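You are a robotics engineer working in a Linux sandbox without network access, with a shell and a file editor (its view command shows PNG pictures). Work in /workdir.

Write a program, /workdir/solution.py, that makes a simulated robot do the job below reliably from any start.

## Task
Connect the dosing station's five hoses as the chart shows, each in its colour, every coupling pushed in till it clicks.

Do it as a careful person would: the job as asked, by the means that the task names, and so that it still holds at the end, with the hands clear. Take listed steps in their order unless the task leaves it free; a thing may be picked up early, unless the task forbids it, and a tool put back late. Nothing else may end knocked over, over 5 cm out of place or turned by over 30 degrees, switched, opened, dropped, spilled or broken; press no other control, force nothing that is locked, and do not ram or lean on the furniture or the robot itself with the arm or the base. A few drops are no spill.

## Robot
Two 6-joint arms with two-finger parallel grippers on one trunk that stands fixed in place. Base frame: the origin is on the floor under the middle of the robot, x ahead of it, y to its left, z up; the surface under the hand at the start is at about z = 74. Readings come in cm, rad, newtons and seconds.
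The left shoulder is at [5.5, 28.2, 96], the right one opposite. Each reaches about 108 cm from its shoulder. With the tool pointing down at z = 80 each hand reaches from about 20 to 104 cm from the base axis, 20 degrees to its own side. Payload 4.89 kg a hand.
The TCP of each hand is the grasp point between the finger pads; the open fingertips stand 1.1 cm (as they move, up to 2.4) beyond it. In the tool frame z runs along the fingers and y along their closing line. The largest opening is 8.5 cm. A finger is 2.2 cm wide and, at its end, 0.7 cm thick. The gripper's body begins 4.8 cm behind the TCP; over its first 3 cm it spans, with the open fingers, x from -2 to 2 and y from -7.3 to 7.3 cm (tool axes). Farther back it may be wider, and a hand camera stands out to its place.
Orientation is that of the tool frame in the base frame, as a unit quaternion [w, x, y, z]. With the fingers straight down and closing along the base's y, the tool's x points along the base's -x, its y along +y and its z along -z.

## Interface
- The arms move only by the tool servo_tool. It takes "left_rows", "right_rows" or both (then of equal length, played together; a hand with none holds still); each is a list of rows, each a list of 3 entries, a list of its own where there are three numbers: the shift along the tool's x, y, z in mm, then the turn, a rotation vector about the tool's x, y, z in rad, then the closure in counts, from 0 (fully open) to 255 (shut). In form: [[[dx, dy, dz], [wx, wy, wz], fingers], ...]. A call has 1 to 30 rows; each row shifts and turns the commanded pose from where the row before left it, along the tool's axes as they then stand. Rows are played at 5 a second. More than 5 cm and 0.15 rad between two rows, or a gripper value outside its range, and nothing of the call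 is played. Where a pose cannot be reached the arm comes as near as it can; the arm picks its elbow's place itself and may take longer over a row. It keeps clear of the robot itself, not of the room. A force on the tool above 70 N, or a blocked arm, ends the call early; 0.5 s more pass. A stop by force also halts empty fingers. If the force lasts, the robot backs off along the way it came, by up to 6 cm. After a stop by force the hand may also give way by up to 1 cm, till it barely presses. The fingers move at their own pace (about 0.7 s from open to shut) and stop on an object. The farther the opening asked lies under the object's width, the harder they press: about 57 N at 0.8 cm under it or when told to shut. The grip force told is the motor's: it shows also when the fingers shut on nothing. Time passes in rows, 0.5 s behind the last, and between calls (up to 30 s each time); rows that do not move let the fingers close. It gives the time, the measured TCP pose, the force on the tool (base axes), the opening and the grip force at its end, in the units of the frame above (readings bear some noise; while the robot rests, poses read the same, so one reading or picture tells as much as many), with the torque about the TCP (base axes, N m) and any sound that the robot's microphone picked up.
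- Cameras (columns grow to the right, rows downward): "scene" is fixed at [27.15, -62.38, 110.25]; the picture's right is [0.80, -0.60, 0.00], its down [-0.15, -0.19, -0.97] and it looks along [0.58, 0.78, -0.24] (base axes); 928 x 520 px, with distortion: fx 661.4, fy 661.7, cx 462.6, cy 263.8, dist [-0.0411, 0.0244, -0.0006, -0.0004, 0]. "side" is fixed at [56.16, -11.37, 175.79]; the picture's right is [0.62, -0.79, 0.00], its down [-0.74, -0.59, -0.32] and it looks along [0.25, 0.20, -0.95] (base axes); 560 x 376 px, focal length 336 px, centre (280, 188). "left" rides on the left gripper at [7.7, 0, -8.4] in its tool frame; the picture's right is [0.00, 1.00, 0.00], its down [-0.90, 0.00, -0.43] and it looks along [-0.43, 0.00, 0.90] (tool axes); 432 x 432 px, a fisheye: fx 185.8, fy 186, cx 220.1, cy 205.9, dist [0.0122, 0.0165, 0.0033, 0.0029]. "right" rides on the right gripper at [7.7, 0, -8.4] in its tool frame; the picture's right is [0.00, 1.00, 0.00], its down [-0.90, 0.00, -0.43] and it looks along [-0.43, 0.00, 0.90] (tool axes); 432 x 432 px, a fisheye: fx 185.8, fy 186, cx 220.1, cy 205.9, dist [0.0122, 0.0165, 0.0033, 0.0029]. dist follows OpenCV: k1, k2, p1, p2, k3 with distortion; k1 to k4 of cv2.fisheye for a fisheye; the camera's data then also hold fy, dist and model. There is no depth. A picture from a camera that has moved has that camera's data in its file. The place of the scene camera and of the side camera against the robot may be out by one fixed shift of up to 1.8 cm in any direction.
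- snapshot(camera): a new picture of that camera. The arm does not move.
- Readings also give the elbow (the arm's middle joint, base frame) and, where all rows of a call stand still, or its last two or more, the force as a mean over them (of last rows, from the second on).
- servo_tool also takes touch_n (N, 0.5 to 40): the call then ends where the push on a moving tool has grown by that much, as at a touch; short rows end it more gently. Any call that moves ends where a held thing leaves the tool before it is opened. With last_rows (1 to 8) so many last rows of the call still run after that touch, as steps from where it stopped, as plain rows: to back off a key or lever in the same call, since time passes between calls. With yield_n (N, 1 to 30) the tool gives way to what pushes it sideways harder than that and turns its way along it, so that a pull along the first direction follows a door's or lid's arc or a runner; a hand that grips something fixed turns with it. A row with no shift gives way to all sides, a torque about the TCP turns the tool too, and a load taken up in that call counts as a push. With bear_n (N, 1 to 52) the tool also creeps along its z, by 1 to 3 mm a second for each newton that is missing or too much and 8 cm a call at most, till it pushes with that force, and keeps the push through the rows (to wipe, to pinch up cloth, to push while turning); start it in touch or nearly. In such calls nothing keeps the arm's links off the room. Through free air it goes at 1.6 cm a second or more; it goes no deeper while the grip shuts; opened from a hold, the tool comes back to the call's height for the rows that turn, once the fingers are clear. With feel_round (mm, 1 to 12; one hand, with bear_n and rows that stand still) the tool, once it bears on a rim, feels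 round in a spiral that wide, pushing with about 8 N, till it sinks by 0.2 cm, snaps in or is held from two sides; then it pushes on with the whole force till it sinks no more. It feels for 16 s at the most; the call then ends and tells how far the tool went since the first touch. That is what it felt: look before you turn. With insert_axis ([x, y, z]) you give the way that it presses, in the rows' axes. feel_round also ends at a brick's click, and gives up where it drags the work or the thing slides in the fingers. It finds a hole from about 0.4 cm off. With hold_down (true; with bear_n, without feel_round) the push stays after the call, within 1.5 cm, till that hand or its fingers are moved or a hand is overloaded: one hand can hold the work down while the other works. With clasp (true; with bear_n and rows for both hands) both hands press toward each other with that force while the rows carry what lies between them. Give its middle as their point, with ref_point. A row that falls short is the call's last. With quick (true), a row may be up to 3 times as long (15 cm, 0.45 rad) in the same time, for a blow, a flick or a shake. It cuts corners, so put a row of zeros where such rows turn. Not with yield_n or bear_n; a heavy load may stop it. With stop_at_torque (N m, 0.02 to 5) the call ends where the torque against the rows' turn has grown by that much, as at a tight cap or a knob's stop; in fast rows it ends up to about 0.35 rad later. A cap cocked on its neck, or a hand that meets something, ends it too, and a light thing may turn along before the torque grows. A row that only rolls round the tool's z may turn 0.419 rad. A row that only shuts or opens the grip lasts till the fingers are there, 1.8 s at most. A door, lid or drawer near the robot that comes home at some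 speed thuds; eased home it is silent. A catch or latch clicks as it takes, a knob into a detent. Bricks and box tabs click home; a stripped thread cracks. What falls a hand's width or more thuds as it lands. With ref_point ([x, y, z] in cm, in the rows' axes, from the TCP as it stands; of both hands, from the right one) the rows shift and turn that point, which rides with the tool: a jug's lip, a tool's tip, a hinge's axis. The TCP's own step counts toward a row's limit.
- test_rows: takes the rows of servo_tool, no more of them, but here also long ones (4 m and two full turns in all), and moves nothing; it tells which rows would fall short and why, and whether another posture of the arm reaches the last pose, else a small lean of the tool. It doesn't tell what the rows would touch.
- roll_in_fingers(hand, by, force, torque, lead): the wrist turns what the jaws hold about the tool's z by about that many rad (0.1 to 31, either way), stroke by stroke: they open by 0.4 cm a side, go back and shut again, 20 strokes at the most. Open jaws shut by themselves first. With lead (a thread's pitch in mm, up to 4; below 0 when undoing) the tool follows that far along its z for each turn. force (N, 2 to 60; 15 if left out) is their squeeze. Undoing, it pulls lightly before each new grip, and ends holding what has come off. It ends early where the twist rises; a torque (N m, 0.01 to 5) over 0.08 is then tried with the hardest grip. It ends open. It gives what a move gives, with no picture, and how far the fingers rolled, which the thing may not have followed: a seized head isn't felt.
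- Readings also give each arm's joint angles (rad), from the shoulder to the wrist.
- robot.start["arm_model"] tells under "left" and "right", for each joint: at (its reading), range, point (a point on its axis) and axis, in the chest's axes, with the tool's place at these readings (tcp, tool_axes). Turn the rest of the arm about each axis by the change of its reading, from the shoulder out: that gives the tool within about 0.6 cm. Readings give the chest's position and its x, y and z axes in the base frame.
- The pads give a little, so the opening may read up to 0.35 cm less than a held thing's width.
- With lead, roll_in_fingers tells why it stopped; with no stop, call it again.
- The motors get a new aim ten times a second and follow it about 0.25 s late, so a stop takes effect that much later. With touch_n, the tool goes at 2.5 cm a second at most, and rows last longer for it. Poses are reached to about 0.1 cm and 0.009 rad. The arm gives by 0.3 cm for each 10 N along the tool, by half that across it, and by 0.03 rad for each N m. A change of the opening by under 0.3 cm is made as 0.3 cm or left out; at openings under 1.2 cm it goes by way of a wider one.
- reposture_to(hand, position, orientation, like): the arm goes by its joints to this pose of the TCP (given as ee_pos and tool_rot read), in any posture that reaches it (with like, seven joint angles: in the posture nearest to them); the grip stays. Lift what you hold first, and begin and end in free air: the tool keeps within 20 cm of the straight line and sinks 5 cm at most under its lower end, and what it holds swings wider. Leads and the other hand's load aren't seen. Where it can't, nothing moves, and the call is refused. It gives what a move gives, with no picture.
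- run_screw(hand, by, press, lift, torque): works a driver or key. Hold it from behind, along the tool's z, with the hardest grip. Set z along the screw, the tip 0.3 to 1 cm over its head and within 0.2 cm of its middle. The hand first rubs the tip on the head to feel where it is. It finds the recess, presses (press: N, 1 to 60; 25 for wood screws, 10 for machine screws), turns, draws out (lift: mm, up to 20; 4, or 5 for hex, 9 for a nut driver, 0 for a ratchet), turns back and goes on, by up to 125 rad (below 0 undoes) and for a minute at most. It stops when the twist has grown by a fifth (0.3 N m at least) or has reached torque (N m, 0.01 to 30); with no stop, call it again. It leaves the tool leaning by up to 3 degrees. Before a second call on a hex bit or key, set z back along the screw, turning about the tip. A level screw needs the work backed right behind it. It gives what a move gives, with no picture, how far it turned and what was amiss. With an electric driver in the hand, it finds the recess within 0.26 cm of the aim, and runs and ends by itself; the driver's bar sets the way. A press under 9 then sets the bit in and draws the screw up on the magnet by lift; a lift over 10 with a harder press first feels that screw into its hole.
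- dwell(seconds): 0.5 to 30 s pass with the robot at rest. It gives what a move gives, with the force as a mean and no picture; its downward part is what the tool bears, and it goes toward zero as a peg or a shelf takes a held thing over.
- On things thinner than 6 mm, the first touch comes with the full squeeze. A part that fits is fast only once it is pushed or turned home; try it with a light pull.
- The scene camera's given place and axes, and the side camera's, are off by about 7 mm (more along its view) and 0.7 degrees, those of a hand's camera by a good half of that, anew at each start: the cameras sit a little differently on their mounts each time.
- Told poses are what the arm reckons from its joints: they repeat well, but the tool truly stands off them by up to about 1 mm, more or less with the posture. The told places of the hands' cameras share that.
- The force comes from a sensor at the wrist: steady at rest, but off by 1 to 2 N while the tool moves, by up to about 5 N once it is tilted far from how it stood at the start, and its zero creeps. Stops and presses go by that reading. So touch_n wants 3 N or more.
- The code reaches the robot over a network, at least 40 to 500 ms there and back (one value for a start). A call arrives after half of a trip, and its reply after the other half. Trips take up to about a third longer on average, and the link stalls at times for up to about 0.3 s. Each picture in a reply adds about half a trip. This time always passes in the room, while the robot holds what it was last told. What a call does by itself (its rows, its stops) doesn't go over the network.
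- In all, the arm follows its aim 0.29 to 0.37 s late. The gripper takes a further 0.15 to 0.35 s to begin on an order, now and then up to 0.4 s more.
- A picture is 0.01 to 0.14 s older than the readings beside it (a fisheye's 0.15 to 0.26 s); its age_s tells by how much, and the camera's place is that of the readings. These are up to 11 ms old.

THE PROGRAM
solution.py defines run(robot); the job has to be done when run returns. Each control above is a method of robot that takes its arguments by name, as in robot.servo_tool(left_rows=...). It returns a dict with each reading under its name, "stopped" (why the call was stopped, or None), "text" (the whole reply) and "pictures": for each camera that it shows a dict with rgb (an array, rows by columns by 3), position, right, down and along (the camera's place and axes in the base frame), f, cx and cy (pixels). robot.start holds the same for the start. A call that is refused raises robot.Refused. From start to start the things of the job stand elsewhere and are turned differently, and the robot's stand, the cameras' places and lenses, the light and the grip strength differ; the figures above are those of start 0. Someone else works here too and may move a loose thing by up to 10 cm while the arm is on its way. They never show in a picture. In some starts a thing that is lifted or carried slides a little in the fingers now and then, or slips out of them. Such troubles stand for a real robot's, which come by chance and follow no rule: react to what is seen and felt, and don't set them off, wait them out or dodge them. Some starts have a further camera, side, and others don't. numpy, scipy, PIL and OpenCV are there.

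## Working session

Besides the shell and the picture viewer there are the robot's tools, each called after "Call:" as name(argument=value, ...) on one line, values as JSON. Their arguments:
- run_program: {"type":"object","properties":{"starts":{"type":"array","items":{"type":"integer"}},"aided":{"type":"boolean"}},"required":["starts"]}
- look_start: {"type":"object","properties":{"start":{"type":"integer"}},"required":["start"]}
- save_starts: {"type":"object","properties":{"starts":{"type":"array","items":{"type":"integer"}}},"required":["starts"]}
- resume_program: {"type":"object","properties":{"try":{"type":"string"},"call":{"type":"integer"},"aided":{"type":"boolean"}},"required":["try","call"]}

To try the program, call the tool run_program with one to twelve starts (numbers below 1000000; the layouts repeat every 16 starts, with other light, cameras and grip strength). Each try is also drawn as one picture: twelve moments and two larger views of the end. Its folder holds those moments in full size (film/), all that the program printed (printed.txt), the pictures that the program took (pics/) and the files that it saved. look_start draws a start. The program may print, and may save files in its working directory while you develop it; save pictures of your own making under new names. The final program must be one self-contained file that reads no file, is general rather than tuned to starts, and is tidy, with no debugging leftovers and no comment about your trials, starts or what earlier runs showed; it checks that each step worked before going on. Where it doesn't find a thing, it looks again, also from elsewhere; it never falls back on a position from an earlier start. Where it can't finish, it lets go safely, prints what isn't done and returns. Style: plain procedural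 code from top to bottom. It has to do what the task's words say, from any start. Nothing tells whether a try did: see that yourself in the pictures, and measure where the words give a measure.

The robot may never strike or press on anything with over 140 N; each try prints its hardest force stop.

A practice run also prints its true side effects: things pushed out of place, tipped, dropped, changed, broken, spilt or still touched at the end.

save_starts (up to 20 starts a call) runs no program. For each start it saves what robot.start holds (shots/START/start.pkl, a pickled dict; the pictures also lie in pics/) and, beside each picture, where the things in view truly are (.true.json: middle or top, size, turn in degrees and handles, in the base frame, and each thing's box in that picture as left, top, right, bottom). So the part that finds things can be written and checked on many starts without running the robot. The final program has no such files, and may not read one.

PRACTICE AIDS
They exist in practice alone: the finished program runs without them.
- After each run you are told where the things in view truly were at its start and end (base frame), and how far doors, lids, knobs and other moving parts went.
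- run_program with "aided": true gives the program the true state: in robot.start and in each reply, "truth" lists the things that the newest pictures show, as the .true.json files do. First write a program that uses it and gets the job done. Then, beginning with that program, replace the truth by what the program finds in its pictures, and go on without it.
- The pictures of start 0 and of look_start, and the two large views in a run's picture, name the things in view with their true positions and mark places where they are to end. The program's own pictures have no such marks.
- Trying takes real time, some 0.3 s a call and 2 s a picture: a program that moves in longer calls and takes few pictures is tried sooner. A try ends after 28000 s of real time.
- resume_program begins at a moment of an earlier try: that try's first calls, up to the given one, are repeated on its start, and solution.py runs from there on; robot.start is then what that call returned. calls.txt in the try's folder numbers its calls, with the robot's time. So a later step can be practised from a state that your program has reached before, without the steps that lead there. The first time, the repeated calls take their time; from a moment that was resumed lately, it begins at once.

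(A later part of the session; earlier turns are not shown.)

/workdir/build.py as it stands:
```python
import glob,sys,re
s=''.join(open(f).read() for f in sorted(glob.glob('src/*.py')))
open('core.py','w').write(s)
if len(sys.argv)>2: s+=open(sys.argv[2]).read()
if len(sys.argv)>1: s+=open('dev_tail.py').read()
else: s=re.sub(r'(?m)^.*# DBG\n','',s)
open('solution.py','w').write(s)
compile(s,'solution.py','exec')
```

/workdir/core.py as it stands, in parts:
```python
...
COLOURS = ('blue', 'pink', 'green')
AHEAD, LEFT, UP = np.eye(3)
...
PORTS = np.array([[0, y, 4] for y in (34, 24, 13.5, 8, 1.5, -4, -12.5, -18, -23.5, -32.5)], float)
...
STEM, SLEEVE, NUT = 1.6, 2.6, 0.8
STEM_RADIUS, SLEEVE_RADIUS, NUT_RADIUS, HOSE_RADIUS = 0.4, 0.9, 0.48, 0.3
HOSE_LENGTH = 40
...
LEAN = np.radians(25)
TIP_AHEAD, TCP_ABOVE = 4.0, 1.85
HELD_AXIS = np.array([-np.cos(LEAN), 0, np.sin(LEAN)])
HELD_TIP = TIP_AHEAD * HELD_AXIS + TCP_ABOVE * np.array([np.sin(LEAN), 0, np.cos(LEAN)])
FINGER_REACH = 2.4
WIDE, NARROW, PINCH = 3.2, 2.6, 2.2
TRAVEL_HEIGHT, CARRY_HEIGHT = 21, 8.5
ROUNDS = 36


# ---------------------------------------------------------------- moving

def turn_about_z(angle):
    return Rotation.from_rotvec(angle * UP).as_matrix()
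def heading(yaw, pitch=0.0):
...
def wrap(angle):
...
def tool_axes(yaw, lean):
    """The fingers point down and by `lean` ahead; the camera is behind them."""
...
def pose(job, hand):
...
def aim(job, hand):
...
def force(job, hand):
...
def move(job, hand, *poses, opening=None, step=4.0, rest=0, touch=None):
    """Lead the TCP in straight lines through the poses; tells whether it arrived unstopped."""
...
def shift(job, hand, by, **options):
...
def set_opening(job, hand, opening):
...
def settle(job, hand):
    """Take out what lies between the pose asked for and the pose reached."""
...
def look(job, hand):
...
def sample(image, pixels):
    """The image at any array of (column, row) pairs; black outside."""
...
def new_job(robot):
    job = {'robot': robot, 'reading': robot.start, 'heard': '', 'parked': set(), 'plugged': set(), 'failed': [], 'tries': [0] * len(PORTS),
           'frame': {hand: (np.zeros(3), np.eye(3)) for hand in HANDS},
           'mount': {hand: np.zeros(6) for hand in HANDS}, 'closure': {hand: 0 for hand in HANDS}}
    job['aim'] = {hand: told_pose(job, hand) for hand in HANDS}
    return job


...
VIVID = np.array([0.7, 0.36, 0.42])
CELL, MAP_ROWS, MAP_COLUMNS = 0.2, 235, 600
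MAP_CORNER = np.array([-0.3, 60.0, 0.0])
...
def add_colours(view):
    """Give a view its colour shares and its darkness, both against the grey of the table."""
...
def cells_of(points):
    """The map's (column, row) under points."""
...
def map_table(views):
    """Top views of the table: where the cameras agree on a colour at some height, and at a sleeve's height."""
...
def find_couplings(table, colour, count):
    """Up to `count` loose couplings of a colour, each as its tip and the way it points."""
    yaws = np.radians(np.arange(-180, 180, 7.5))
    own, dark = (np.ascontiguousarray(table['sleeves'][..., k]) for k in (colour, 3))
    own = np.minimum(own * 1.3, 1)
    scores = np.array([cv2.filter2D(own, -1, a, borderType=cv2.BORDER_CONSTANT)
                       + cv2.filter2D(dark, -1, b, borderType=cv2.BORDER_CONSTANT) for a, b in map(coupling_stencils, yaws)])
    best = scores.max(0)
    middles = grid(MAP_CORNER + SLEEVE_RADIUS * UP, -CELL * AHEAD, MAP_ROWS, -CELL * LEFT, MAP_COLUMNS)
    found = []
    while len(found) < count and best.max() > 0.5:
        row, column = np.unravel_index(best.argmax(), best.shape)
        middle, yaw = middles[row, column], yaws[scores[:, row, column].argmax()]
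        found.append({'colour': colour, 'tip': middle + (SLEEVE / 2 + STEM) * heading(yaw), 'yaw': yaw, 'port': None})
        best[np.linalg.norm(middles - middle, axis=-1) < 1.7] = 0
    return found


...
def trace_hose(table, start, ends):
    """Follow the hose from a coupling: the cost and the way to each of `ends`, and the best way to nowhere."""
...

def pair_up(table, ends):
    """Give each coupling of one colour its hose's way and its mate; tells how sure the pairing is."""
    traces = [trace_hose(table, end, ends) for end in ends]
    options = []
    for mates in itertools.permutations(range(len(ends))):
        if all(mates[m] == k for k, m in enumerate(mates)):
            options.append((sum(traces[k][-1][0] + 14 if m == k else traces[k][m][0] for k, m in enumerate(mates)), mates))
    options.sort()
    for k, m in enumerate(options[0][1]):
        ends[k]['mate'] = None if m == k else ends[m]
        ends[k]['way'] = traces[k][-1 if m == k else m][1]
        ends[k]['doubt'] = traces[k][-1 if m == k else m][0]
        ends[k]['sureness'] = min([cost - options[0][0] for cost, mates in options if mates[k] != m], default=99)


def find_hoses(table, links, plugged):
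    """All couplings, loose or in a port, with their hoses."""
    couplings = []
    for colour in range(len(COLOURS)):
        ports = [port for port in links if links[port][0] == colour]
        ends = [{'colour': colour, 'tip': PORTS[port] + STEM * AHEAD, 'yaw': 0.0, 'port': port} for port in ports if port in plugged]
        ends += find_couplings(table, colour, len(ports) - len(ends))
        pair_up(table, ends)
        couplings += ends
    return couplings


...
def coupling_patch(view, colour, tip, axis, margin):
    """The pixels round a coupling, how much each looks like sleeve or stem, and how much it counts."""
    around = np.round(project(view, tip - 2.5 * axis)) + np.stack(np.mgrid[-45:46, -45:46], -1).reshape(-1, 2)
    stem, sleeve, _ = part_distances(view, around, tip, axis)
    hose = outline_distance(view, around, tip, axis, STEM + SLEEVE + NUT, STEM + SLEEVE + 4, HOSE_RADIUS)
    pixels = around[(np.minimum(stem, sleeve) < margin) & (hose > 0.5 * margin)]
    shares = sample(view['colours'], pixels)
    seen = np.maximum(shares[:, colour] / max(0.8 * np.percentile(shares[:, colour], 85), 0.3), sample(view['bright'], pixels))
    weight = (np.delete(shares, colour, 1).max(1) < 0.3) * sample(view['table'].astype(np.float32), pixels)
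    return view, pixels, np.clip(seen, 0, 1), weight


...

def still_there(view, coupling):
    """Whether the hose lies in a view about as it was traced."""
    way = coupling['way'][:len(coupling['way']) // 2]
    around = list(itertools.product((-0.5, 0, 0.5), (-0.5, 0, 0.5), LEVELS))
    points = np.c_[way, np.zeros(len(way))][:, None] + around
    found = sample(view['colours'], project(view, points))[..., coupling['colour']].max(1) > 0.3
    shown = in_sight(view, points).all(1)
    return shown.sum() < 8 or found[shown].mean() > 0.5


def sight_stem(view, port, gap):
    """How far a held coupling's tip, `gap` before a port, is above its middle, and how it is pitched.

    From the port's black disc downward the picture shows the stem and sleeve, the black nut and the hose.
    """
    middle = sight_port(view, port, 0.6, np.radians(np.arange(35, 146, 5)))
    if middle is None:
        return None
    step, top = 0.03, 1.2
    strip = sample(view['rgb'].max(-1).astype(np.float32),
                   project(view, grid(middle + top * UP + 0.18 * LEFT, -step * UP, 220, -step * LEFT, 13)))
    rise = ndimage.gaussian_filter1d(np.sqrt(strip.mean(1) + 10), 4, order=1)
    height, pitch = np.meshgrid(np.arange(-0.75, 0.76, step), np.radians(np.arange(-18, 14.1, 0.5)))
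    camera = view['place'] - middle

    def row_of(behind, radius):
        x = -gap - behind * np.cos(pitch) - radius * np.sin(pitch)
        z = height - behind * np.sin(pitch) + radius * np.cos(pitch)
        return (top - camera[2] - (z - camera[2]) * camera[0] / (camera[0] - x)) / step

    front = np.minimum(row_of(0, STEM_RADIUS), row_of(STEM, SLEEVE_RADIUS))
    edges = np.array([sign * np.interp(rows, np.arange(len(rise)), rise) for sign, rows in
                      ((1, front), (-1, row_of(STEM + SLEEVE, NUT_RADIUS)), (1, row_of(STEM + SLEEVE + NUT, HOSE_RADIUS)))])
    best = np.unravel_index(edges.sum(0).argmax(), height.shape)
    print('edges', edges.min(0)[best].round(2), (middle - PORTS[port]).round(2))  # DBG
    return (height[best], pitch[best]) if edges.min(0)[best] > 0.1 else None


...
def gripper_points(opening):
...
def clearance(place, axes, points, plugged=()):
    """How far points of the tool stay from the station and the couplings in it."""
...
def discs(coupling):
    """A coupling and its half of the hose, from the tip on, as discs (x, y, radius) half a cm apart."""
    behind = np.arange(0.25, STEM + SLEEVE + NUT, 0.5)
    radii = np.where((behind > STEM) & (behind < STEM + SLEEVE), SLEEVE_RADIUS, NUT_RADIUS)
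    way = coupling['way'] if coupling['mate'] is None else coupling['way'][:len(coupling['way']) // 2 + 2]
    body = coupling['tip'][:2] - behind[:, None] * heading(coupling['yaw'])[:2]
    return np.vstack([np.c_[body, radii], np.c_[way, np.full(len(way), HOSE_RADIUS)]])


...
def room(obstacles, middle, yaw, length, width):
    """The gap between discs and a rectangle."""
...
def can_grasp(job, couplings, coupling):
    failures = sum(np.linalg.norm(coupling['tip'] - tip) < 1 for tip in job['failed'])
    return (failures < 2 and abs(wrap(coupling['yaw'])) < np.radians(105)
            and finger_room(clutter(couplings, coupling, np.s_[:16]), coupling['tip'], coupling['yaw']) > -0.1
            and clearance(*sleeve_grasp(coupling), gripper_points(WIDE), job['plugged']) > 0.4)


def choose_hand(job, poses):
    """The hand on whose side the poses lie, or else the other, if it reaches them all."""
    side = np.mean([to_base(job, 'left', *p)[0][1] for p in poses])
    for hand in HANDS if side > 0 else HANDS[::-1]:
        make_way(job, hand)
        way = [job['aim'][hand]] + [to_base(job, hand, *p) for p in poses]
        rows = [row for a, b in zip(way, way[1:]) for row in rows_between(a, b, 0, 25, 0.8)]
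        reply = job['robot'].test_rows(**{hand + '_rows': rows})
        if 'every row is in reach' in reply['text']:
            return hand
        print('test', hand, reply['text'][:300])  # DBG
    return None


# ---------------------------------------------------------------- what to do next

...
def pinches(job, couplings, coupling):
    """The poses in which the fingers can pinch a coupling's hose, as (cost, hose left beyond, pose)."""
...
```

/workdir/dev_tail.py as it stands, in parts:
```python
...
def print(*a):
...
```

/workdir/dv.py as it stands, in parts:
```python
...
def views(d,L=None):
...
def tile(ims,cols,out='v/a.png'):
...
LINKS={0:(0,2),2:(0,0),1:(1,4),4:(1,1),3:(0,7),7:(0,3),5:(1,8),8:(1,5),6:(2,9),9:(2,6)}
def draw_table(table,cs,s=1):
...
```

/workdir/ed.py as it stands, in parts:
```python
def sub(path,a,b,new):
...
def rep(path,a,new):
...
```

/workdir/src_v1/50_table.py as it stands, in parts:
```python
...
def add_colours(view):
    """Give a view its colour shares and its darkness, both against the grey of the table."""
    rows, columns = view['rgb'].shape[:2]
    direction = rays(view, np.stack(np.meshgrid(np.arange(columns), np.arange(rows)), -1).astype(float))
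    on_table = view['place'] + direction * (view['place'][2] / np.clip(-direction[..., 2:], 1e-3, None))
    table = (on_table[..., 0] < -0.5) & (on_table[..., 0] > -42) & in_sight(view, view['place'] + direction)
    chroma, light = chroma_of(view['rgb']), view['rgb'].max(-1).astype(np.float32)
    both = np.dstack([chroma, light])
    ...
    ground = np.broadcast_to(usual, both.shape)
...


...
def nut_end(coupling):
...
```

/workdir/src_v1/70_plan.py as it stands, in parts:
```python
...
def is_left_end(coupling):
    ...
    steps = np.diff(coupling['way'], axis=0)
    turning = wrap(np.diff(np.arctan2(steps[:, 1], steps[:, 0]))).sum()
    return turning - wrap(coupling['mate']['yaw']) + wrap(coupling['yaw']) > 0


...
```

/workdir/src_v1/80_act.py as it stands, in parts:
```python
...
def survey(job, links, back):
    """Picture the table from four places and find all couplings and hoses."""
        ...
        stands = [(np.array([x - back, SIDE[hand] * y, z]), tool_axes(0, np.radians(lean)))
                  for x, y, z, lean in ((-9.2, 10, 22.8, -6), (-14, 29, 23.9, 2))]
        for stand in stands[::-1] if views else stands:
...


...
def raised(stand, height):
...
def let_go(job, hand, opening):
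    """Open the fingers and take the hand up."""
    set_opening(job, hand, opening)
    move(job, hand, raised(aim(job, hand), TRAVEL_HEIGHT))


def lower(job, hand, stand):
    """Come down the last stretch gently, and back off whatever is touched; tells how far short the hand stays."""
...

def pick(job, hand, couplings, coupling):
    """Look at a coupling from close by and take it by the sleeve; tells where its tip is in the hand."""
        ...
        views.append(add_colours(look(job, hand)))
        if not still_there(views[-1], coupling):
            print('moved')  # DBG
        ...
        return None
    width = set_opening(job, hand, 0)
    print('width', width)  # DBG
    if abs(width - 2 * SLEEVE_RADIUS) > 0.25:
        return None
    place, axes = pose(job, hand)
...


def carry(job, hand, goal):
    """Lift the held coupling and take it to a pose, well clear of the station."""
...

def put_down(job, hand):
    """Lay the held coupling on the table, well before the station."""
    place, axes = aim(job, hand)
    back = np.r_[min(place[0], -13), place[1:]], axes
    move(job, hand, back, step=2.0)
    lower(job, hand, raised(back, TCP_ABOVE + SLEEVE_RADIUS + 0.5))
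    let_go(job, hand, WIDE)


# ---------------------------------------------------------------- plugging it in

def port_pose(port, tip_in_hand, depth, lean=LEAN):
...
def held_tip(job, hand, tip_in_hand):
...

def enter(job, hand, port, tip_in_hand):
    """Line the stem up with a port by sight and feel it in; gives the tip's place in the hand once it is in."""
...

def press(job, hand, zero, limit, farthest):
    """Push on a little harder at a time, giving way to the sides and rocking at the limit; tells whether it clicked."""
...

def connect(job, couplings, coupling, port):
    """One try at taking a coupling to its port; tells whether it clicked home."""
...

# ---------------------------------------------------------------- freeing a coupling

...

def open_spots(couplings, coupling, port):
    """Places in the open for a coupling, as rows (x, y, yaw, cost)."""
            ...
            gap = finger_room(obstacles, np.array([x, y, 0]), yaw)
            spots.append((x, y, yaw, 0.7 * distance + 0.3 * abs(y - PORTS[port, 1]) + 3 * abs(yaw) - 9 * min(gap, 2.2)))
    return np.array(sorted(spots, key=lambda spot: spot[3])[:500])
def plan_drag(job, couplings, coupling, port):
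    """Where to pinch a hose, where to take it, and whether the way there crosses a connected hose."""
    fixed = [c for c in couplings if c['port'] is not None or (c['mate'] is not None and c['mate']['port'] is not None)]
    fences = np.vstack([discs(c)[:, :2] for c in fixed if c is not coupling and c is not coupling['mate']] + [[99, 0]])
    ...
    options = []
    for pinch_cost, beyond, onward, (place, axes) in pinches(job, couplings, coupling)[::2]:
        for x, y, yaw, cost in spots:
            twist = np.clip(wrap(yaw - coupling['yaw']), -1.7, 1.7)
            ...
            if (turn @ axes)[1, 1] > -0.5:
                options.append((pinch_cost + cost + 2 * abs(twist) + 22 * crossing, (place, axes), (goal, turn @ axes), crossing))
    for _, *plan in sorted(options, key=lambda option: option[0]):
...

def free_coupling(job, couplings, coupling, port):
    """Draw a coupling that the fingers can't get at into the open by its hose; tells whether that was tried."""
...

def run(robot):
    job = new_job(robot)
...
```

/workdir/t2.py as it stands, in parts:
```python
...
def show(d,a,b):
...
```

View /workdir/v/a.png

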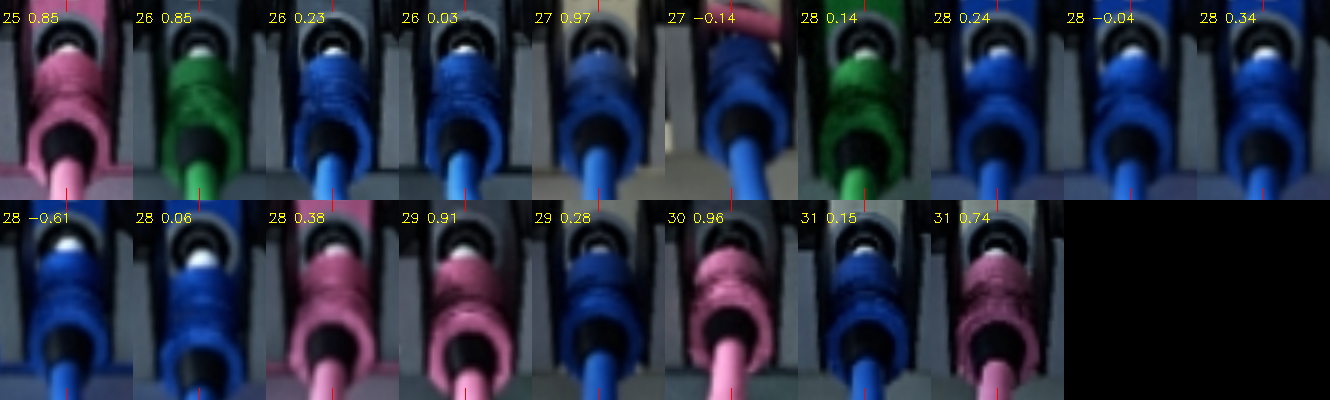

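```bash
cd /workdir && cat ed.py && python3 - <<'E'
from ed import *
rep('10_head.py','''TRAVEL_HEIGHT, CARRY_HEIGHT = 21, 8.5
ROUNDS = 36
''','''TRAVEL_HEIGHT, CARRY_HEIGHT = 21, 8.5

# Hoses wait side by side at the back of the table, each laid out as a U with its couplings ahead.
BAYS = (27, 9, -9, -27, -45)
BAY_BACK, BAY_LENGTH, BEND_RADIUS = -45, 24, 4.7
ROUNDS = 48
''')
rep('50_table.py','0.2, 235, 600','0.2, 255, 600')
sub('50_table.py','def pair_up(','def find_hoses(','''def pair_up(table, ends):
    """Give each coupling of one colour its hose's way and its mate, and note how sure that is."""
    traces = [trace_hose(table, end, ends) for end in ends]
    options = []
    for mates in itertools.permutations(range(len(ends))):
        if all(mates[m] == k for k, m in enumerate(mates)):
            options.append((sum(traces[k][-1][0] + 14 if m == k else traces[k][m][0] for k, m in enumerate(mates)), mates))
    options.sort()
    for (k, m), end in zip(enumerate(options[0][1]), ends):
        end['doubt'], end['way'] = traces[k][-1 if m == k else m]
        end['sureness'] = min([cost - options[0][0] for cost, mates in options if mates[k] != m], default=99)
        end['mate'] = hidden_mate(end) if m == k else ends[m]
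        colours = sample(table['colours'], cells_of(end['way']))
        end['covered'] = np.clip((colours.max(1) - colours[:, end['colour']]) / 0.25, 0, 1)


def hidden_mate(coupling):
    """The coupling that has to be at the far end of a hose, though it doesn't show."""
    way = coupling['way']
    yaw = np.arctan2(*(way[-1] - way[-4])[::-1])
    return dict(coupling, tip=np.r_[way[-1], SLEEVE_RADIUS] + (STEM + SLEEVE + NUT) * heading(yaw), yaw=yaw,
                way=way[::-1], mate=coupling, port=None, seen=False)


''')
rep('50_table.py',"'yaw': yaw, 'port': None})","'yaw': yaw, 'port': None, 'seen': True})")
rep('50_table.py',"""        ends = [{'colour': colour, 'tip': PORTS[port] + STEM * AHEAD, 'yaw': 0.0, 'port': port} for port in ports if port in plugged]
""","""        ends = [{'colour': colour, 'tip': PORTS[port] + STEM * AHEAD, 'yaw': 0.0, 'port': port, 'seen': True}
                for port in ports if port in plugged]
""")
rep('50_table.py',"        couplings += ends\n","        couplings += ends + [end['mate'] for end in ends if not end['mate']['seen']]\n")
sub('60_close.py','def still_there(','    around = ','''def still_there(view, colour, way):
    """Whether a stretch of hose lies in a view about as it was traced."""
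''')
rep('60_close.py',"[..., coupling['colour']].max(1)","[..., colour].max(1)")
rep('60_close.py',"(height[best], pitch[best])","(height[best] - 0.05, pitch[best])")
rep('40_station.py',"""'parked': set(), 'plugged': set(), 'failed': [], 'tries': [0] * len(PORTS),
""","""'parked': set(), 'plugged': set(),
           'failed': [], 'tries': [0] * len(PORTS), 'lifts': [0] * len(PORTS),
""")
rep('70_plan.py',"""    way = coupling['way'] if coupling['mate'] is None else coupling['way'][:len(coupling['way']) // 2 + 2]
""","""    way = coupling['way'][:len(coupling['way']) // 2 + 2]
""")
rep('70_plan.py',"return (failures < 2 and abs(","return (coupling['seen'] and failures < 2 and abs(")
s=open('src/70_plan.py').read()
s=s[:s.index('# ---------------------------------------------------------------- what to do next')]
s=s.replace('''def choose_hand(''','''def pinches(job, couplings, coupling, indices):
    """The poses in which the fingers can pinch a hose, as (cost, index on its way, the way's direction, pose)."""
    way, ends = coupling['way'], (coupling, coupling['mate'])
    others = np.vstack([discs(c)[:10] if any(c is end for end in ends) else discs(c) for c in couplings])
    options = []
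    for index in indices:
        onward = np.arctan2(*(way[index + 2] - way[index - 2])[::-1])
        rest = np.delete(np.c_[way, np.full(len(way), HOSE_RADIUS)], np.s_[index - 5:index + 6], 0)
        gap = room(np.vstack([others, rest]), way[index], onward, 2.4, PINCH + 1.4)
        for yaw in wrap(onward + np.array([0, np.pi])):
            for lean in (0, 0.25):
                axes = tool_axes(yaw, lean)
                place = np.r_[way[index], 0.12 + 1.1 * np.sin(lean)] - FINGER_REACH * axes[:, 2]
                if gap > -0.6 and abs(yaw) < 2.2 and clearance(place, axes, gripper_points(PINCH), job['plugged']) > 0.7:
                    failures = sum(np.linalg.norm(place - tried) < 1.5 for tried in job['failed'])
                    options.append((20 * max(0, 0.5 - gap) + 8 * lean + 10 * failures, index, onward, (place, axes)))
                    break
    return options


def choose_hand(''')
s+='''# ---------------------------------------------------------------- which hose goes where

def is_left_end(coupling):
    """Whether the hose, laid out as a U with both tips ahead, has this coupling on the left."""
    steps = np.diff(coupling['way'], axis=0)
    return wrap(np.diff(np.arctan2(steps[:, 1], steps[:, 0]))).sum() > 0


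def begun_hoses(couplings, links):
    """The loose ends of the hoses that have one end in a port, each with the port that it needs."""
    plugged = [c['port'] for c in couplings]
    begun = []
    for coupling in couplings:
        if coupling['port'] is not None and links[coupling['port']][1] not in plugged:
            loose = [c for c in couplings if c['colour'] == coupling['colour'] and c['port'] is None and c['seen']]
            last = sum(links[port][0] == coupling['colour'] and port not in plugged for port in links) == 1
            end = loose[0] if last and loose else coupling['mate']
            if end['port'] is None:
                begun.append((dict(end) if False else end, links[coupling['port']][1], last or coupling['sureness'] > 4))
    return begun


def waiting_hoses(couplings, links):
    """The hoses with no end in a port, from left to right, each as (left coupling, its port, its bay)."""
    plugged = [c['port'] for c in couplings]
    bays = dict(zip([port for port in sorted(links) if port < links[port][1]], BAYS))
    waiting = []
    for colour in range(len(COLOURS)):
        ports = [port for port in bays if links[port][0] == colour and port not in plugged and links[port][1] not in plugged]
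        ends = []
        for coupling in sorted(couplings, key=lambda c: c['doubt'] + 10 * (not c['mate']['seen'])):
            if (coupling['colour'] == colour and coupling['seen'] and coupling['port'] is None and coupling['mate']['port'] is None
                    and all(coupling['mate'] is not end for end in ends)):
                ends.append(coupling)
        ends = sorted(ends[:len(ports)], key=lambda c: -c['way'][:, 1].mean())
        waiting += [(end if is_left_end(end) else end['mate'], port, bays[port]) for end, port in zip(ends, ports)]
    return sorted(waiting, key=lambda hose: hose[1])


def other_discs(couplings, coupling):
    """The discs of all hoses but a coupling's own."""
    return np.vstack([discs(c) for c in couplings if c is not coupling and c is not coupling['mate']] + [[99, 0, 0]])


def lies_ready(job, couplings, coupling, bay, is_next):
    """Whether a hose lies alone in its bay, and back out of the way unless it is the next to go in."""
    ends = coupling, coupling['mate']
    own, others = np.vstack([discs(end) for end in ends]), other_discs(couplings, coupling)
    return (np.linalg.norm(own[:, None, :2] - others[:, :2], axis=-1).min() > 1 and abs(own[:, 1].mean() - bay) < 7
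            and all(can_grasp(job, couplings, end) and abs(wrap(end['yaw'])) < 0.8 and (is_next or end['tip'][0] < -17) for end in ends))


def burial(couplings, coupling):
    """How much lies, or may lie, on top of a hose; what is near its middle counts most."""
    way = coupling['way']
    alike = other_discs([c for c in couplings if c['colour'] == coupling['colour']], coupling)
    crossed = np.linalg.norm(way[:, None] - alike[:, :2], axis=-1).min(1) < 0.5
    covered = (coupling if coupling['seen'] else coupling['mate'])['covered']
    return (covered + 0.5 * crossed) @ (3 - 2 * np.abs(np.linspace(-1, 1, len(way))))


def place_in_bay(bay, along):
    """The place and direction of a hose in its bay, `along` from its middle toward its right end."""
    angle = np.clip(along / BEND_RADIUS, -np.pi / 2, np.pi / 2)
    bend = np.array([BAY_BACK + BEND_RADIUS, bay, 0]) - BEND_RADIUS * heading(angle)
    return bend + (along - angle * BEND_RADIUS) * heading(angle - np.pi / 2), angle - np.pi / 2


def plan_lay(job, couplings, coupling, bay):
    """The cost of laying a hose in its bay now, where to pinch it and where to put that; None if it can't be pinched."""
    others = other_discs(couplings, coupling)
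    crowding, bay = min((0.3 * abs(aside) + min(10, 0.5 * sum((np.abs(others[:, 1] - bay - aside) < BEND_RADIUS + 3)
                                                              & (others[:, 0] < BAY_BACK + BAY_LENGTH + 1))), bay + aside)
                        for aside in (0, 2, -2, 4, -4))
    middle = len(coupling['way']) // 2
    options = []
    for cost, index, onward, grasp in pinches(job, couplings, coupling, range(5, 2 * middle - 6)):
        place, direction = place_in_bay(bay, 0.5 * (index - middle))
        axes = turn_about_z(direction - onward) @ grasp[1]
        if axes[1, 1] > -0.6:
            cost += 0.6 * abs(index - middle) + (axes[0, 1] * bay < 0) + crowding + min(15, 2 * burial(couplings, coupling))
            options.append((cost, grasp, (place + 0.7 * UP - FINGER_REACH * axes[:, 2], axes)))
    return min(options, key=lambda option: option[0], default=None)
'''
s=s.replace("(dict(end) if False else end, ","(end, ")
open('src/70_plan.py','w').write(s)
E
cat > t5.py <<'E'
from dv import *
from core import *
import sys,time
ims=[]
for d in sorted(glob.glob('runs/00[89]*')):
    V=[v for v in views(d) if 'survey' in v['stack']][:4]
    T=map_table([add_colours(v) for v in V]);cs=find_hoses(T,LINKS,set())
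    im=draw_table(T,cs,2);P=lambda p:tuple(int(round(q)) for q in (cells_of(np.asarray(p))+.5)*2-.5)
    job={'failed':[],'plugged':set()};t=time.time()
    for n,(c,p,bay) in enumerate(waiting_hoses(cs,LINKS)):
        for q,v in zip(c['way'],c['covered']):
            if v>.3: cv2.circle(im,P(q),5,tuple(int(x) for x in np.array([[.1,.4,1],[1,.35,.7],[.1,.9,.2]])[c['colour']]*255),-1)
        if lies_ready(job,cs,c,bay,n==0): continue
        pl=plan_lay(job,cs,c,bay)
        if pl:
            cv2.arrowedLine(im,P(pl[1][0]),P(pl[2][0]),(255,255,0),2,tipLength=.05);cv2.putText(im,'%.0f/%.0f'%(pl[0],burial(cs,c)),tuple(np.array(P(pl[2][0]))+[-40,40]),0,1.1,(255,255,255),2)
    ims.append(cv2.resize(im[:,100:1150],(490,238),interpolation=cv2.INTER_AREA))
print(time.time()-t)
tile(ims,4)
E
python3 build.py >/dev/null; python3 t5.py
```

```text
def sub(path,a,b,new):
    path='src/'+path;s=open(path).read(); i=s.index(a); j=s.index(b,i) if b else len(s)
    open(path,'w').write(s[:i]+new+s[j:])
def rep(path,a,new):
    path='src/'+path;s=open(path).read(); assert a in s,a
    open(path,'w').write(s.replace(a,new))Traceback (most recent call last):
  File "/workdir/t5.py", line 14, in <module>
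    pl=plan_lay(job,cs,c,bay)
  File "/workdir/core.py", line 822, in plan_lay
    for cost, index, onward, grasp in pinches(job, couplings, coupling, range(5, 2 * middle - 6)):
                                      ~~~~~~~^^^^^^^^^^^^^^^^^^^^^^^^^^^^^^^^^^^^^^^^^^^^^^^^^^^^
TypeError: pinches() takes 3 positional arguments but 4 were given
```

View /workdir/v/a.png

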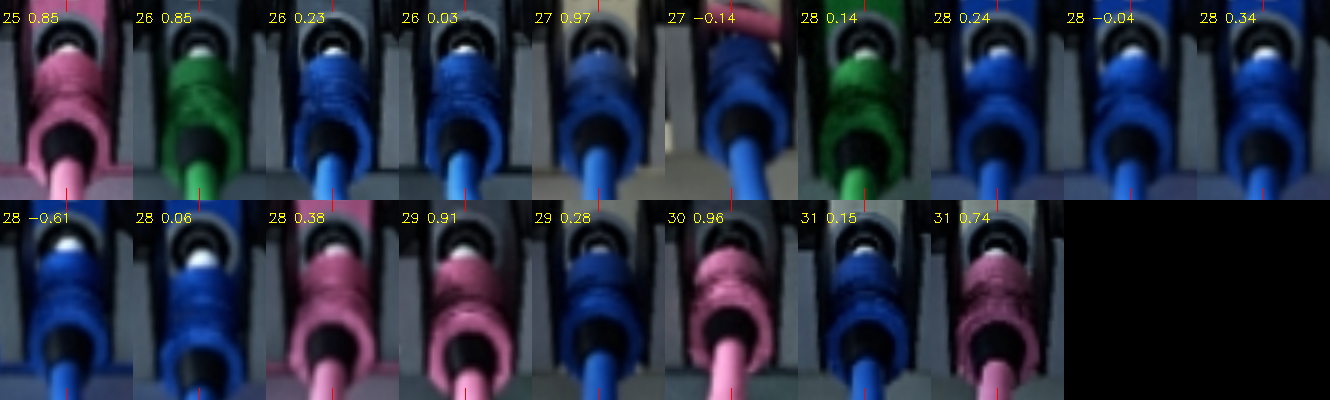

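```bash
cd /workdir && python3 - <<'E'
from ed import *
rep('70_plan.py',"    return wrap(np.diff(np.arctan2(steps[:, 1], steps[:, 0]))).sum() > 0",
"    turning = wrap(np.diff(np.arctan2(steps[:, 1], steps[:, 0]))).sum()\n    return turning > wrap(coupling['mate']['yaw'] - coupling['yaw'])")
sub('70_plan.py','def begun_hoses(','def waiting_hoses(','''def begun_hoses(couplings, links):
    """The hoses with one end in a port, each as (loose coupling, its port, whether it surely is that hose's)."""
    plugged = [c['port'] for c in couplings]
    begun = []
    for coupling in couplings:
        if coupling['port'] is not None and links[coupling['port']][1] not in plugged:
            loose = [c for c in couplings if c['colour'] == coupling['colour'] and c['port'] is None and c['seen']]
            is_last = sum(links[port][0] == coupling['colour'] and port not in plugged for port in links) == 1
            end = loose[0] if is_last and loose else coupling['mate']
            if end['port'] is None:
                begun.append((end, links[coupling['port']][1], is_last or coupling['sureness'] > 4))
    return begun


''')
rep('80_act.py',"((-9.2, 10, 22.8, -6), (-14, 29, 23.9, 2))","((-11.2, 10, 25.8, -6), (-17, 31, 27, 2))")
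rep('50_table.py',"on_table[..., 0] > -42","on_table[..., 0] > -49")
rep('80_act.py',"still_there(views[-1], coupling)","still_there(views[-1], coupling['colour'], coupling['way'][:40])")
rep('80_act.py',"""    move(job, hand, raised(aim(job, hand), TRAVEL_HEIGHT))
""","""    move(job, hand, raised(aim(job, hand), TRAVEL_HEIGHT), step=2.0)
""")
sub('80_act.py','def enter(','def connect(','''def press(job, hand, tip_in_hand, zero, limit):
    """Push a coupling on a little at a time, giving way to the sides, then ease off; tells whether it clicked."""
    for _ in range(36):
        felt, depth = force(job, hand) - zero, held_tip(job, hand, tip_in_hand)[0]
        print('push', round(depth, 2), felt.round(1), job['heard'])  # DBG
        if 'snap' in job['heard'] or depth > STEM + 0.3 or -felt[0] > (limit if depth > 0.6 else 19):
            break
        shift(job, hand, np.array([np.interp(-felt[0], (8, 16, 55), (0.3, 0.2, 0.1)), 0.012 * felt[1], 0.015 * felt[2]]), rest=1)
    clicked = 'snap' in job['heard']
    shift(job, hand, felt[0] * np.array([0.035, 0, 0.003]), rest=1)
    print('eased' if clicked else 'stuck', (force(job, hand) - zero).round(1))  # DBG
    return clicked


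def press_from_behind(job, hand, port):
    """Push a tight coupling home by the back of its sleeve; if it won't click, take it by the sleeve again."""
    finger_edge = np.array([-1.1, 0, FINGER_REACH]) - 0.3 * tool_axes(0, LEAN).T @ -UP
    tip_in_hand = finger_edge + (STEM + SLEEVE) * HELD_AXIS
    set_opening(job, hand, NARROW)
    move(job, hand, port_pose(port, tip_in_hand, 0.2), step=1.0, rest=1)
    settle(job, hand)
    set_opening(job, hand, 0.5)
    if press(job, hand, tip_in_hand, force(job, hand), 62):
        return True
    set_opening(job, hand, NARROW)
    move(job, hand, port_pose(port, HELD_TIP, 1.0), step=1.0, rest=1)
    set_opening(job, hand, 0)
    return False


def insert(job, hand, port, tip_in_hand):
    """Line the held coupling up with a port by sight and push it in; tells whether it clicked home."""
    lean, zero = LEAN, force(job, hand)
    for aside, above in ((0, 0), (0, 0), (0.2, 0), (-0.2, 0), (0, 0.2), (0, -0.2)):
        move(job, hand, port_pose(port, tip_in_hand, -0.8, lean), step=1.0, touch=12)
        move(job, hand, rest=1)
        tip = held_tip(job, hand, tip_in_hand)
        seen = sight_stem(look(job, hand), port, -tip[0])
        print('stem', seen and (round(seen[0], 2), np.degrees(seen[1]).round(1)), (tip - PORTS[port]).round(2))  # DBG
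        if seen is None or not LEAN - 0.12 < lean - seen[1] < LEAN + 0.27:
            return False
        tip_in_hand = tip_in_hand + pose(job, hand)[1].T @ UP * (PORTS[port, 2] + seen[0] - tip[2])
        if abs(seen[1]) > 0.04:
            lean = max(lean - seen[1], LEAN - 0.06)
        place, axes = port_pose(port, tip_in_hand, -0.35, lean)
        move(job, hand, (place + [0, aside, above], axes), rest=1)
        settle(job, hand)
        if press(job, hand, tip_in_hand, zero, 27):
            return True
        depth = held_tip(job, hand, tip_in_hand)[0]
        if depth > 0.6:
            return holds_sleeve(job, hand) and press_from_behind(job, hand, port)
        print('miss', round(depth, 2))  # DBG
        tip_in_hand = tip_in_hand - 0.6 * depth * axes.T @ AHEAD
    return False


def plug(job, hand, port, tip_in_hand):
    """Take the held coupling to a port and push it in; tells whether it clicked home."""
    carry(job, hand, raised(port_pose(port, tip_in_hand, -3.5), CARRY_HEIGHT))
    print('carried', job['reading'][hand + '_width'], force(job, hand).round(1))  # DBG
    if not holds_sleeve(job, hand):
        return False
    move(job, hand, port_pose(port, tip_in_hand, -2.2), step=2.0, rest=2)
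    if insert(job, hand, port, tip_in_hand):
        return True
    place, axes = aim(job, hand)
    move(job, hand, (np.r_[-7.5, place[1:]], axes), step=0.8)
    return False


''')
rep('80_act.py',"0.3 * tool_axes(0, LEAN).T @ -UP","0.3 * np.array([np.sin(LEAN), 0, np.cos(LEAN)])")
rep('80_act.py',"def pick(job",'''def holds_sleeve(job, hand):
    return abs(job['reading'][hand + '_width'] - 2 * SLEEVE_RADIUS) < 0.25


def pick(job''')
rep('80_act.py',"""    if abs(width - 2 * SLEEVE_RADIUS) > 0.25:
""","""    if not holds_sleeve(job, hand):
""")
rep('80_act.py',"""    width = set_opening(job, hand, 0)
    print('width', width)  # DBG
""","""    set_opening(job, hand, 0)
    print('width', job['reading'][hand + '_width'])  # DBG
""")
sub('80_act.py','def put_down(','# ----------','''def put_down(job, hand):
    """Lay the coupling, if it is still held, on the table well before the station."""
    place, axes = aim(job, hand)
    if holds_sleeve(job, hand):
        back = np.r_[min(place[0], -13), place[1:]], axes
        move(job, hand, back, step=2.0)
        lower(job, hand, raised(back, TCP_ABOVE + SLEEVE_RADIUS + 0.5))
    let_go(job, hand, WIDE)


''')
sub('80_act.py','# ---------------------------------------------------------------- freeing a coupling','def open_spots(','''# ---------------------------------------------------------------- moving a hose

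def pinch(job, coupling, grasp, onward):
    """Take a hose between the fingers of a hand that also reaches the poses `onward`; gives that hand."""
    job['failed'].append(grasp[0])
    hand = choose_hand(job, [raised(grasp, TRAVEL_HEIGHT), grasp] + onward)
    if hand is None:
        return None
    move(job, hand, raised(grasp, TRAVEL_HEIGHT), raised(grasp, 12), opening=PINCH, rest=2)
    near = coupling['way'][np.linalg.norm(coupling['way'] - grasp[0][:2], axis=1) < 10]
    if still_there(add_colours(look(job, hand)), coupling['colour'], near) and lower(job, hand, grasp) < 0.9:
        width = set_opening(job, hand, 0.2)
        print('pinched', width)  # DBG
        if 0.25 < width < 0.9:
            return hand
    print('nopinch')  # DBG
    let_go(job, hand, PINCH)
    return None


def lay_in_bay(job, couplings, coupling, grasp, goal):
    """Lift a hose till it hangs free, and lay it down backward so that its couplings trail ahead."""
    towards = (nut_end(coupling) + nut_end(coupling['mate'])) / 2 - grasp[0]
    top = grasp[0] + (0.6 if burial(couplings, coupling) < 1 else 0) * towards
    way = [(np.array([min(top[0], -9), top[1], 28.5]), grasp[1])]
    way += [(goal[0] + [ahead, 0, up], goal[1]) for ahead, up in ((22, 26), (13, 20), (4, 11), (0, 0))]
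    hand = pinch(job, coupling, grasp, way)
    if hand:
        if not move(job, hand, *way, step=1.5, rest=1):
            print('lost', job['reading']['stopped'], job['reading'][hand + '_width'])  # DBG
            lower(job, hand, raised(aim(job, hand), 6))
        let_go(job, hand, WIDE)


''')
rep('80_act.py',"- 9 * min(gap, 2.2)))","- 9 * min(gap, 2.2) - 3 * min(gap, 4)))")
rep('80_act.py',"c['port'] is not None or (c['mate'] is not None and c['mate']['port'] is not None)]","c['port'] is not None or c['mate']['port'] is not None]")
rep('80_act.py',"""    for pinch_cost, beyond, onward, (place, axes) in pinches(job, couplings, coupling)[::2]:
""","""    for pinch_cost, index, onward, (place, axes) in pinches(job, couplings, coupling, range(5, len(coupling['way']) // 2, 2)):
        beyond = HOSE_LENGTH - 0.5 * index
""")
rep('80_act.py',"(pinch_cost + cost + 2 * abs(twist) + 22 * crossing, (place, axes), (goal, turn @ axes), crossing)","(pinch_cost + 0.4 * index + cost + 2 * abs(twist) + 22 * crossing,\n                                (place, axes), (goal, turn @ axes), crossing)")
sub('80_act.py','def free_coupling(','def run(','''def withdraw(job, hand):
    """Take the open hand up from among connected hoses; if one catches on it, shake that off first."""
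    start = aim(job, hand)
    for opening in (6, 1.5, 8.5):
        if move(job, hand, raised(start, TRAVEL_HEIGHT), step=0.5, touch=12):
            return
        print('caught')  # DBG
        place, axes = aim(job, hand)
        move(job, hand, (place + [2, 0, -3], axes), opening=opening, step=0.5, touch=12, rest=2)


def free_coupling(job, couplings, coupling, port):
    """Draw a coupling that the fingers can't get at into the open by its hose; tells whether that was tried."""
    plan = plan_drag(job, couplings, coupling, port)
    if plan is None:
        return False
    grasp, goal, crossing = plan
    print('free', COLOURS[coupling['colour']], coupling['tip'].round(1), np.degrees(coupling['yaw']).round(), port, grasp[0].round(1), goal[0].round(1), np.degrees(Rotation.from_matrix(goal[1] @ grasp[1].T).as_rotvec()[2]).round(), crossing)  # DBG
    hand = pinch(job, coupling, grasp, [goal])
    if hand:
        height = grasp[0][2] + (5 if crossing else 2)
        if move(job, hand, raised(grasp, height), step=0.5, touch=9):
            move(job, hand, raised(goal, height), step=0.5, touch=9)
        move(job, hand, raised(aim(job, hand), grasp[0][2] + 1), step=0.5, touch=9)
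        set_opening(job, hand, PINCH)
        withdraw(job, hand)
    return True


# ---------------------------------------------------------------- the job

def advance(job, couplings, coupling, port):
    """Plug a coupling in, or first free it; tells whether either could be tried."""
    job['tries'][port] += 1
    if not can_grasp(job, couplings, coupling):
        return free_coupling(job, couplings, coupling, port)
    print('next', COLOURS[coupling['colour']], coupling['tip'].round(1), np.degrees(coupling['yaw']).round(), port)  # DBG
    if connect(job, couplings, coupling, port):
        job['plugged'].add(port)
    return True


def tidy_up(job, couplings, waiting):
    """Lay out the easiest of the waiting hoses that don't lie ready; tells whether there was one."""
    options = []
    for coupling, port, bay in waiting:
        if job['lifts'][port] < 4 + job['tries'][port] and not lies_ready(job, couplings, coupling, bay, port == waiting[0][1]):
            plan = plan_lay(job, couplings, coupling, bay)
            if plan:
                options.append((plan[0] + 2 * job['lifts'][port], port, coupling, plan[1], plan[2]))
    if not options:
        return False
    _, port, coupling, grasp, goal = min(options, key=lambda option: option[0])
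    print('lay', COLOURS[coupling['colour']], port, grasp[0].round(1), goal[0].round(1), [(o[1], round(o[0])) for o in options])  # DBG
    job['lifts'][port] += 1
    lay_in_bay(job, couplings, coupling, grasp, goal)
    return True


def take_a_step(job, couplings, links):
    """Finish a begun hose, or tidy up, or begin the next hose from the left; tells whether there was anything to do."""
    begun, waiting = begun_hoses(couplings, links), waiting_hoses(couplings, links)
    for coupling, port, sure in begun:
        if sure and job['tries'][port] < 5 and advance(job, couplings, coupling, port):
            return True
    if tidy_up(job, couplings, waiting):
        return True
    for coupling, port, sure in sorted(begun + [(c, port, True) for c, port, _ in waiting], key=lambda end: job['tries'][end[1]] // 5):
        if (advance if sure else free_coupling)(job, couplings, coupling, port):
            return True
    return False


def connect_all(job, links):
    idle = 0
    for _ in range(ROUNDS):
        couplings = survey(job, links, back=(0, 3, -3, 6, 0)[idle])
        print('seen', ' '.join('%s%s(%.0f,%.0f,%.0f d%.0f s%.0f%s)' % (COLOURS[c['colour']][0], '' if c['port'] is None else c['port'], *c['tip'][:2], np.degrees(c['yaw']), c['doubt'], c['sureness'], '' if c['seen'] else ' ghost') for c in couplings))  # DBG
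        if len(job['plugged']) == len(PORTS) or idle > 3:
            return
        idle = 0 if take_a_step(job, couplings, links) else idle + 1


''')
E
python3 build.py >/dev/null; python3 t5.py
```

```text
0.1874537467956543
```

View /workdir/v/a.png

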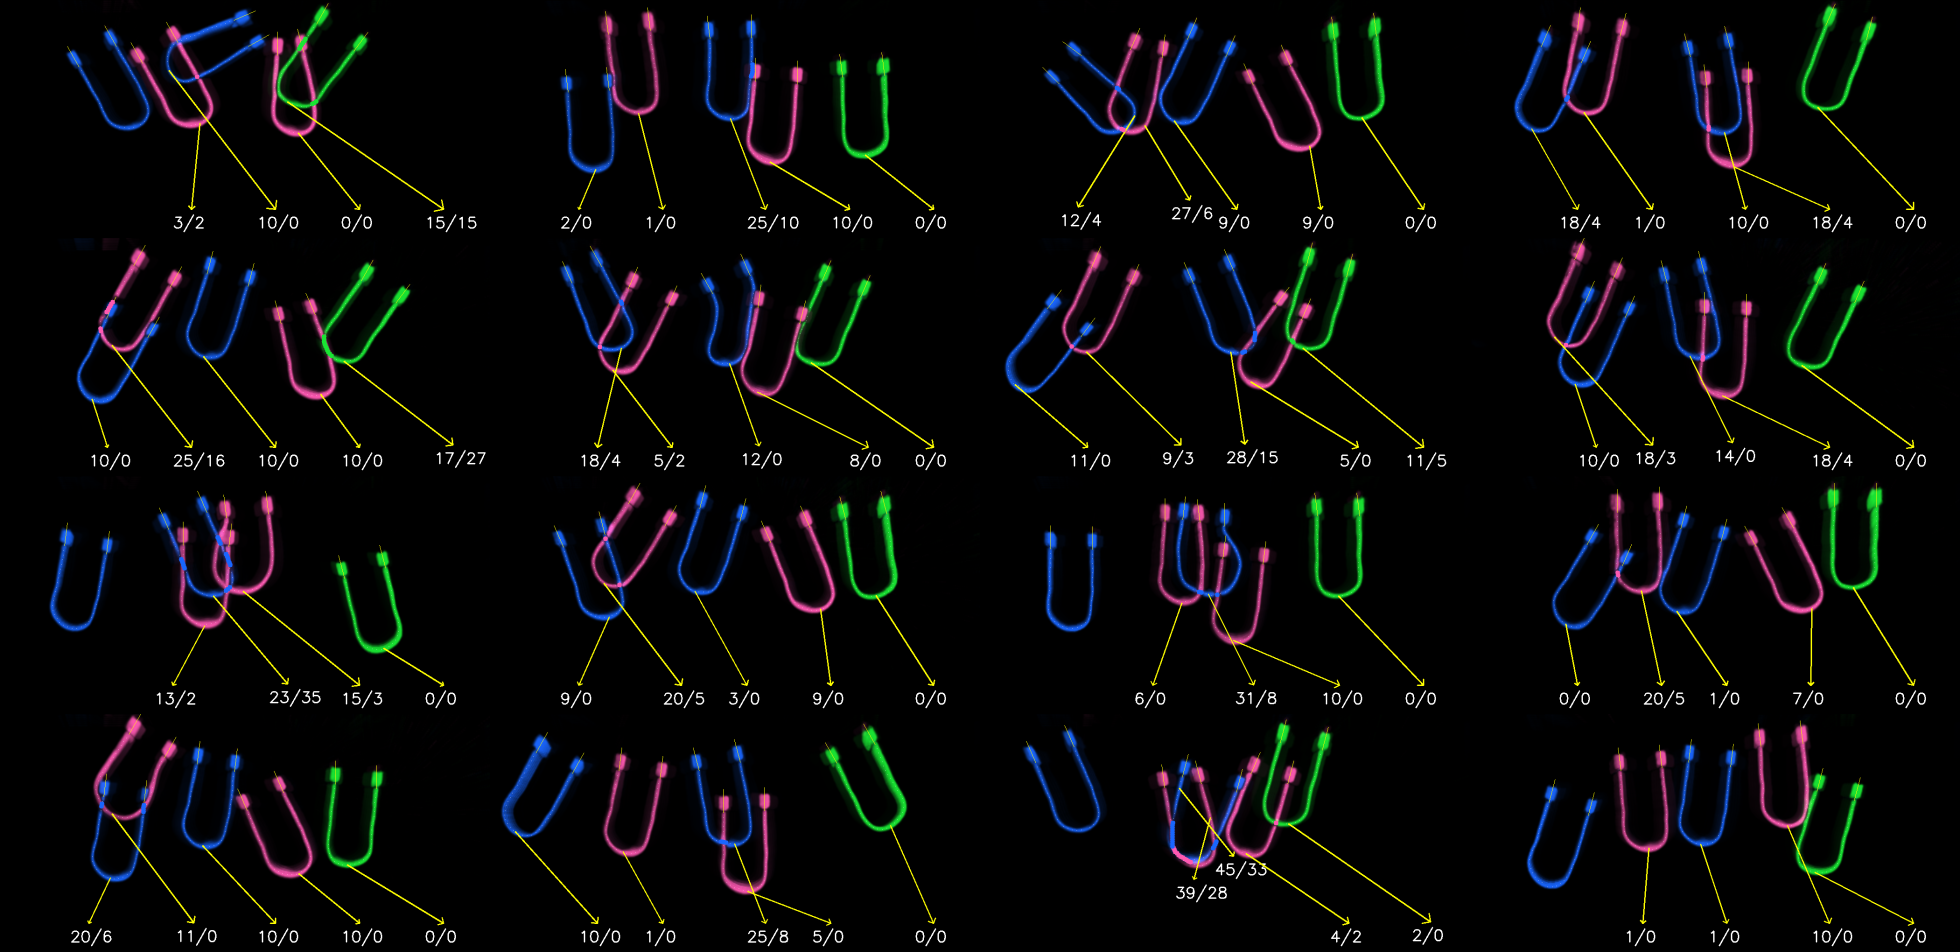

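```bash
cd /workdir && python3 build.py dev; cat > summ.py <<'E'
import sys,glob,re
for d in sorted(sum([glob.glob(a) for a in sys.argv[1:]],[])):
    out=[];cur=None;peak=0
    for l in open(d+'/trace.txt'):
        w=l.replace('[',' ').split()
        if len(w)<2: continue
        k=w[1]
        if k=='next': cur=['%s:%s%s'%(w[0],w[2][0],w[-1])];out.append(cur)
        elif k=='free': cur=['%s:FREE-%s'%(w[0],w[2][0])];out.append(cur)
        elif k=='lay': cur=['%s:L%s'%(w[0],w[3])];out.append(cur)
        elif k=='CRASH': out.append([l])
        elif cur is None: continue
        elif k in('moved','nopinch','lost','caught'): cur.append(k)
        elif k=='seen' and 'ghost' in l: out.append(['ghost'])
        elif k=='fit' and float(w[-1])>.27: cur.append('fit'+w[-1])
        elif k=='short' and float(w[2])>.25: cur.append('short'+w[2])
        elif k in('width','carried') and abs(float(w[2])-1.8)>.2: cur.append(k+w[2])
        elif k=='stem':
            s=re.findall(r'64\((-?[\d.]+)\)',l)[:2]
            if w[2]=='None': cur.append('None')
            elif abs(float(s[0]))>.2 or abs(float(s[1]))>3: cur.append('s(%s,%s)'%tuple(s))
        elif k=='miss': cur.append('miss'+w[2])
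        elif k=='push': peak=max(peak,-float(w[3]))
        elif k=='stuck': cur.append('~%.0f'%peak) if peak>34 else None;peak=0
        elif k=='eased': cur.append('+%.0f'%peak);peak=0
        elif k=='pinched' and not .4<float(w[2])<.7: cur.append('p'+w[2])
        elif k=='test': cur.append('unreach')
    print(d[5:].replace('start',''),'|'.join(' '.join(c).replace(' +','+') for c in out))
E
```

```text
(no output)
```

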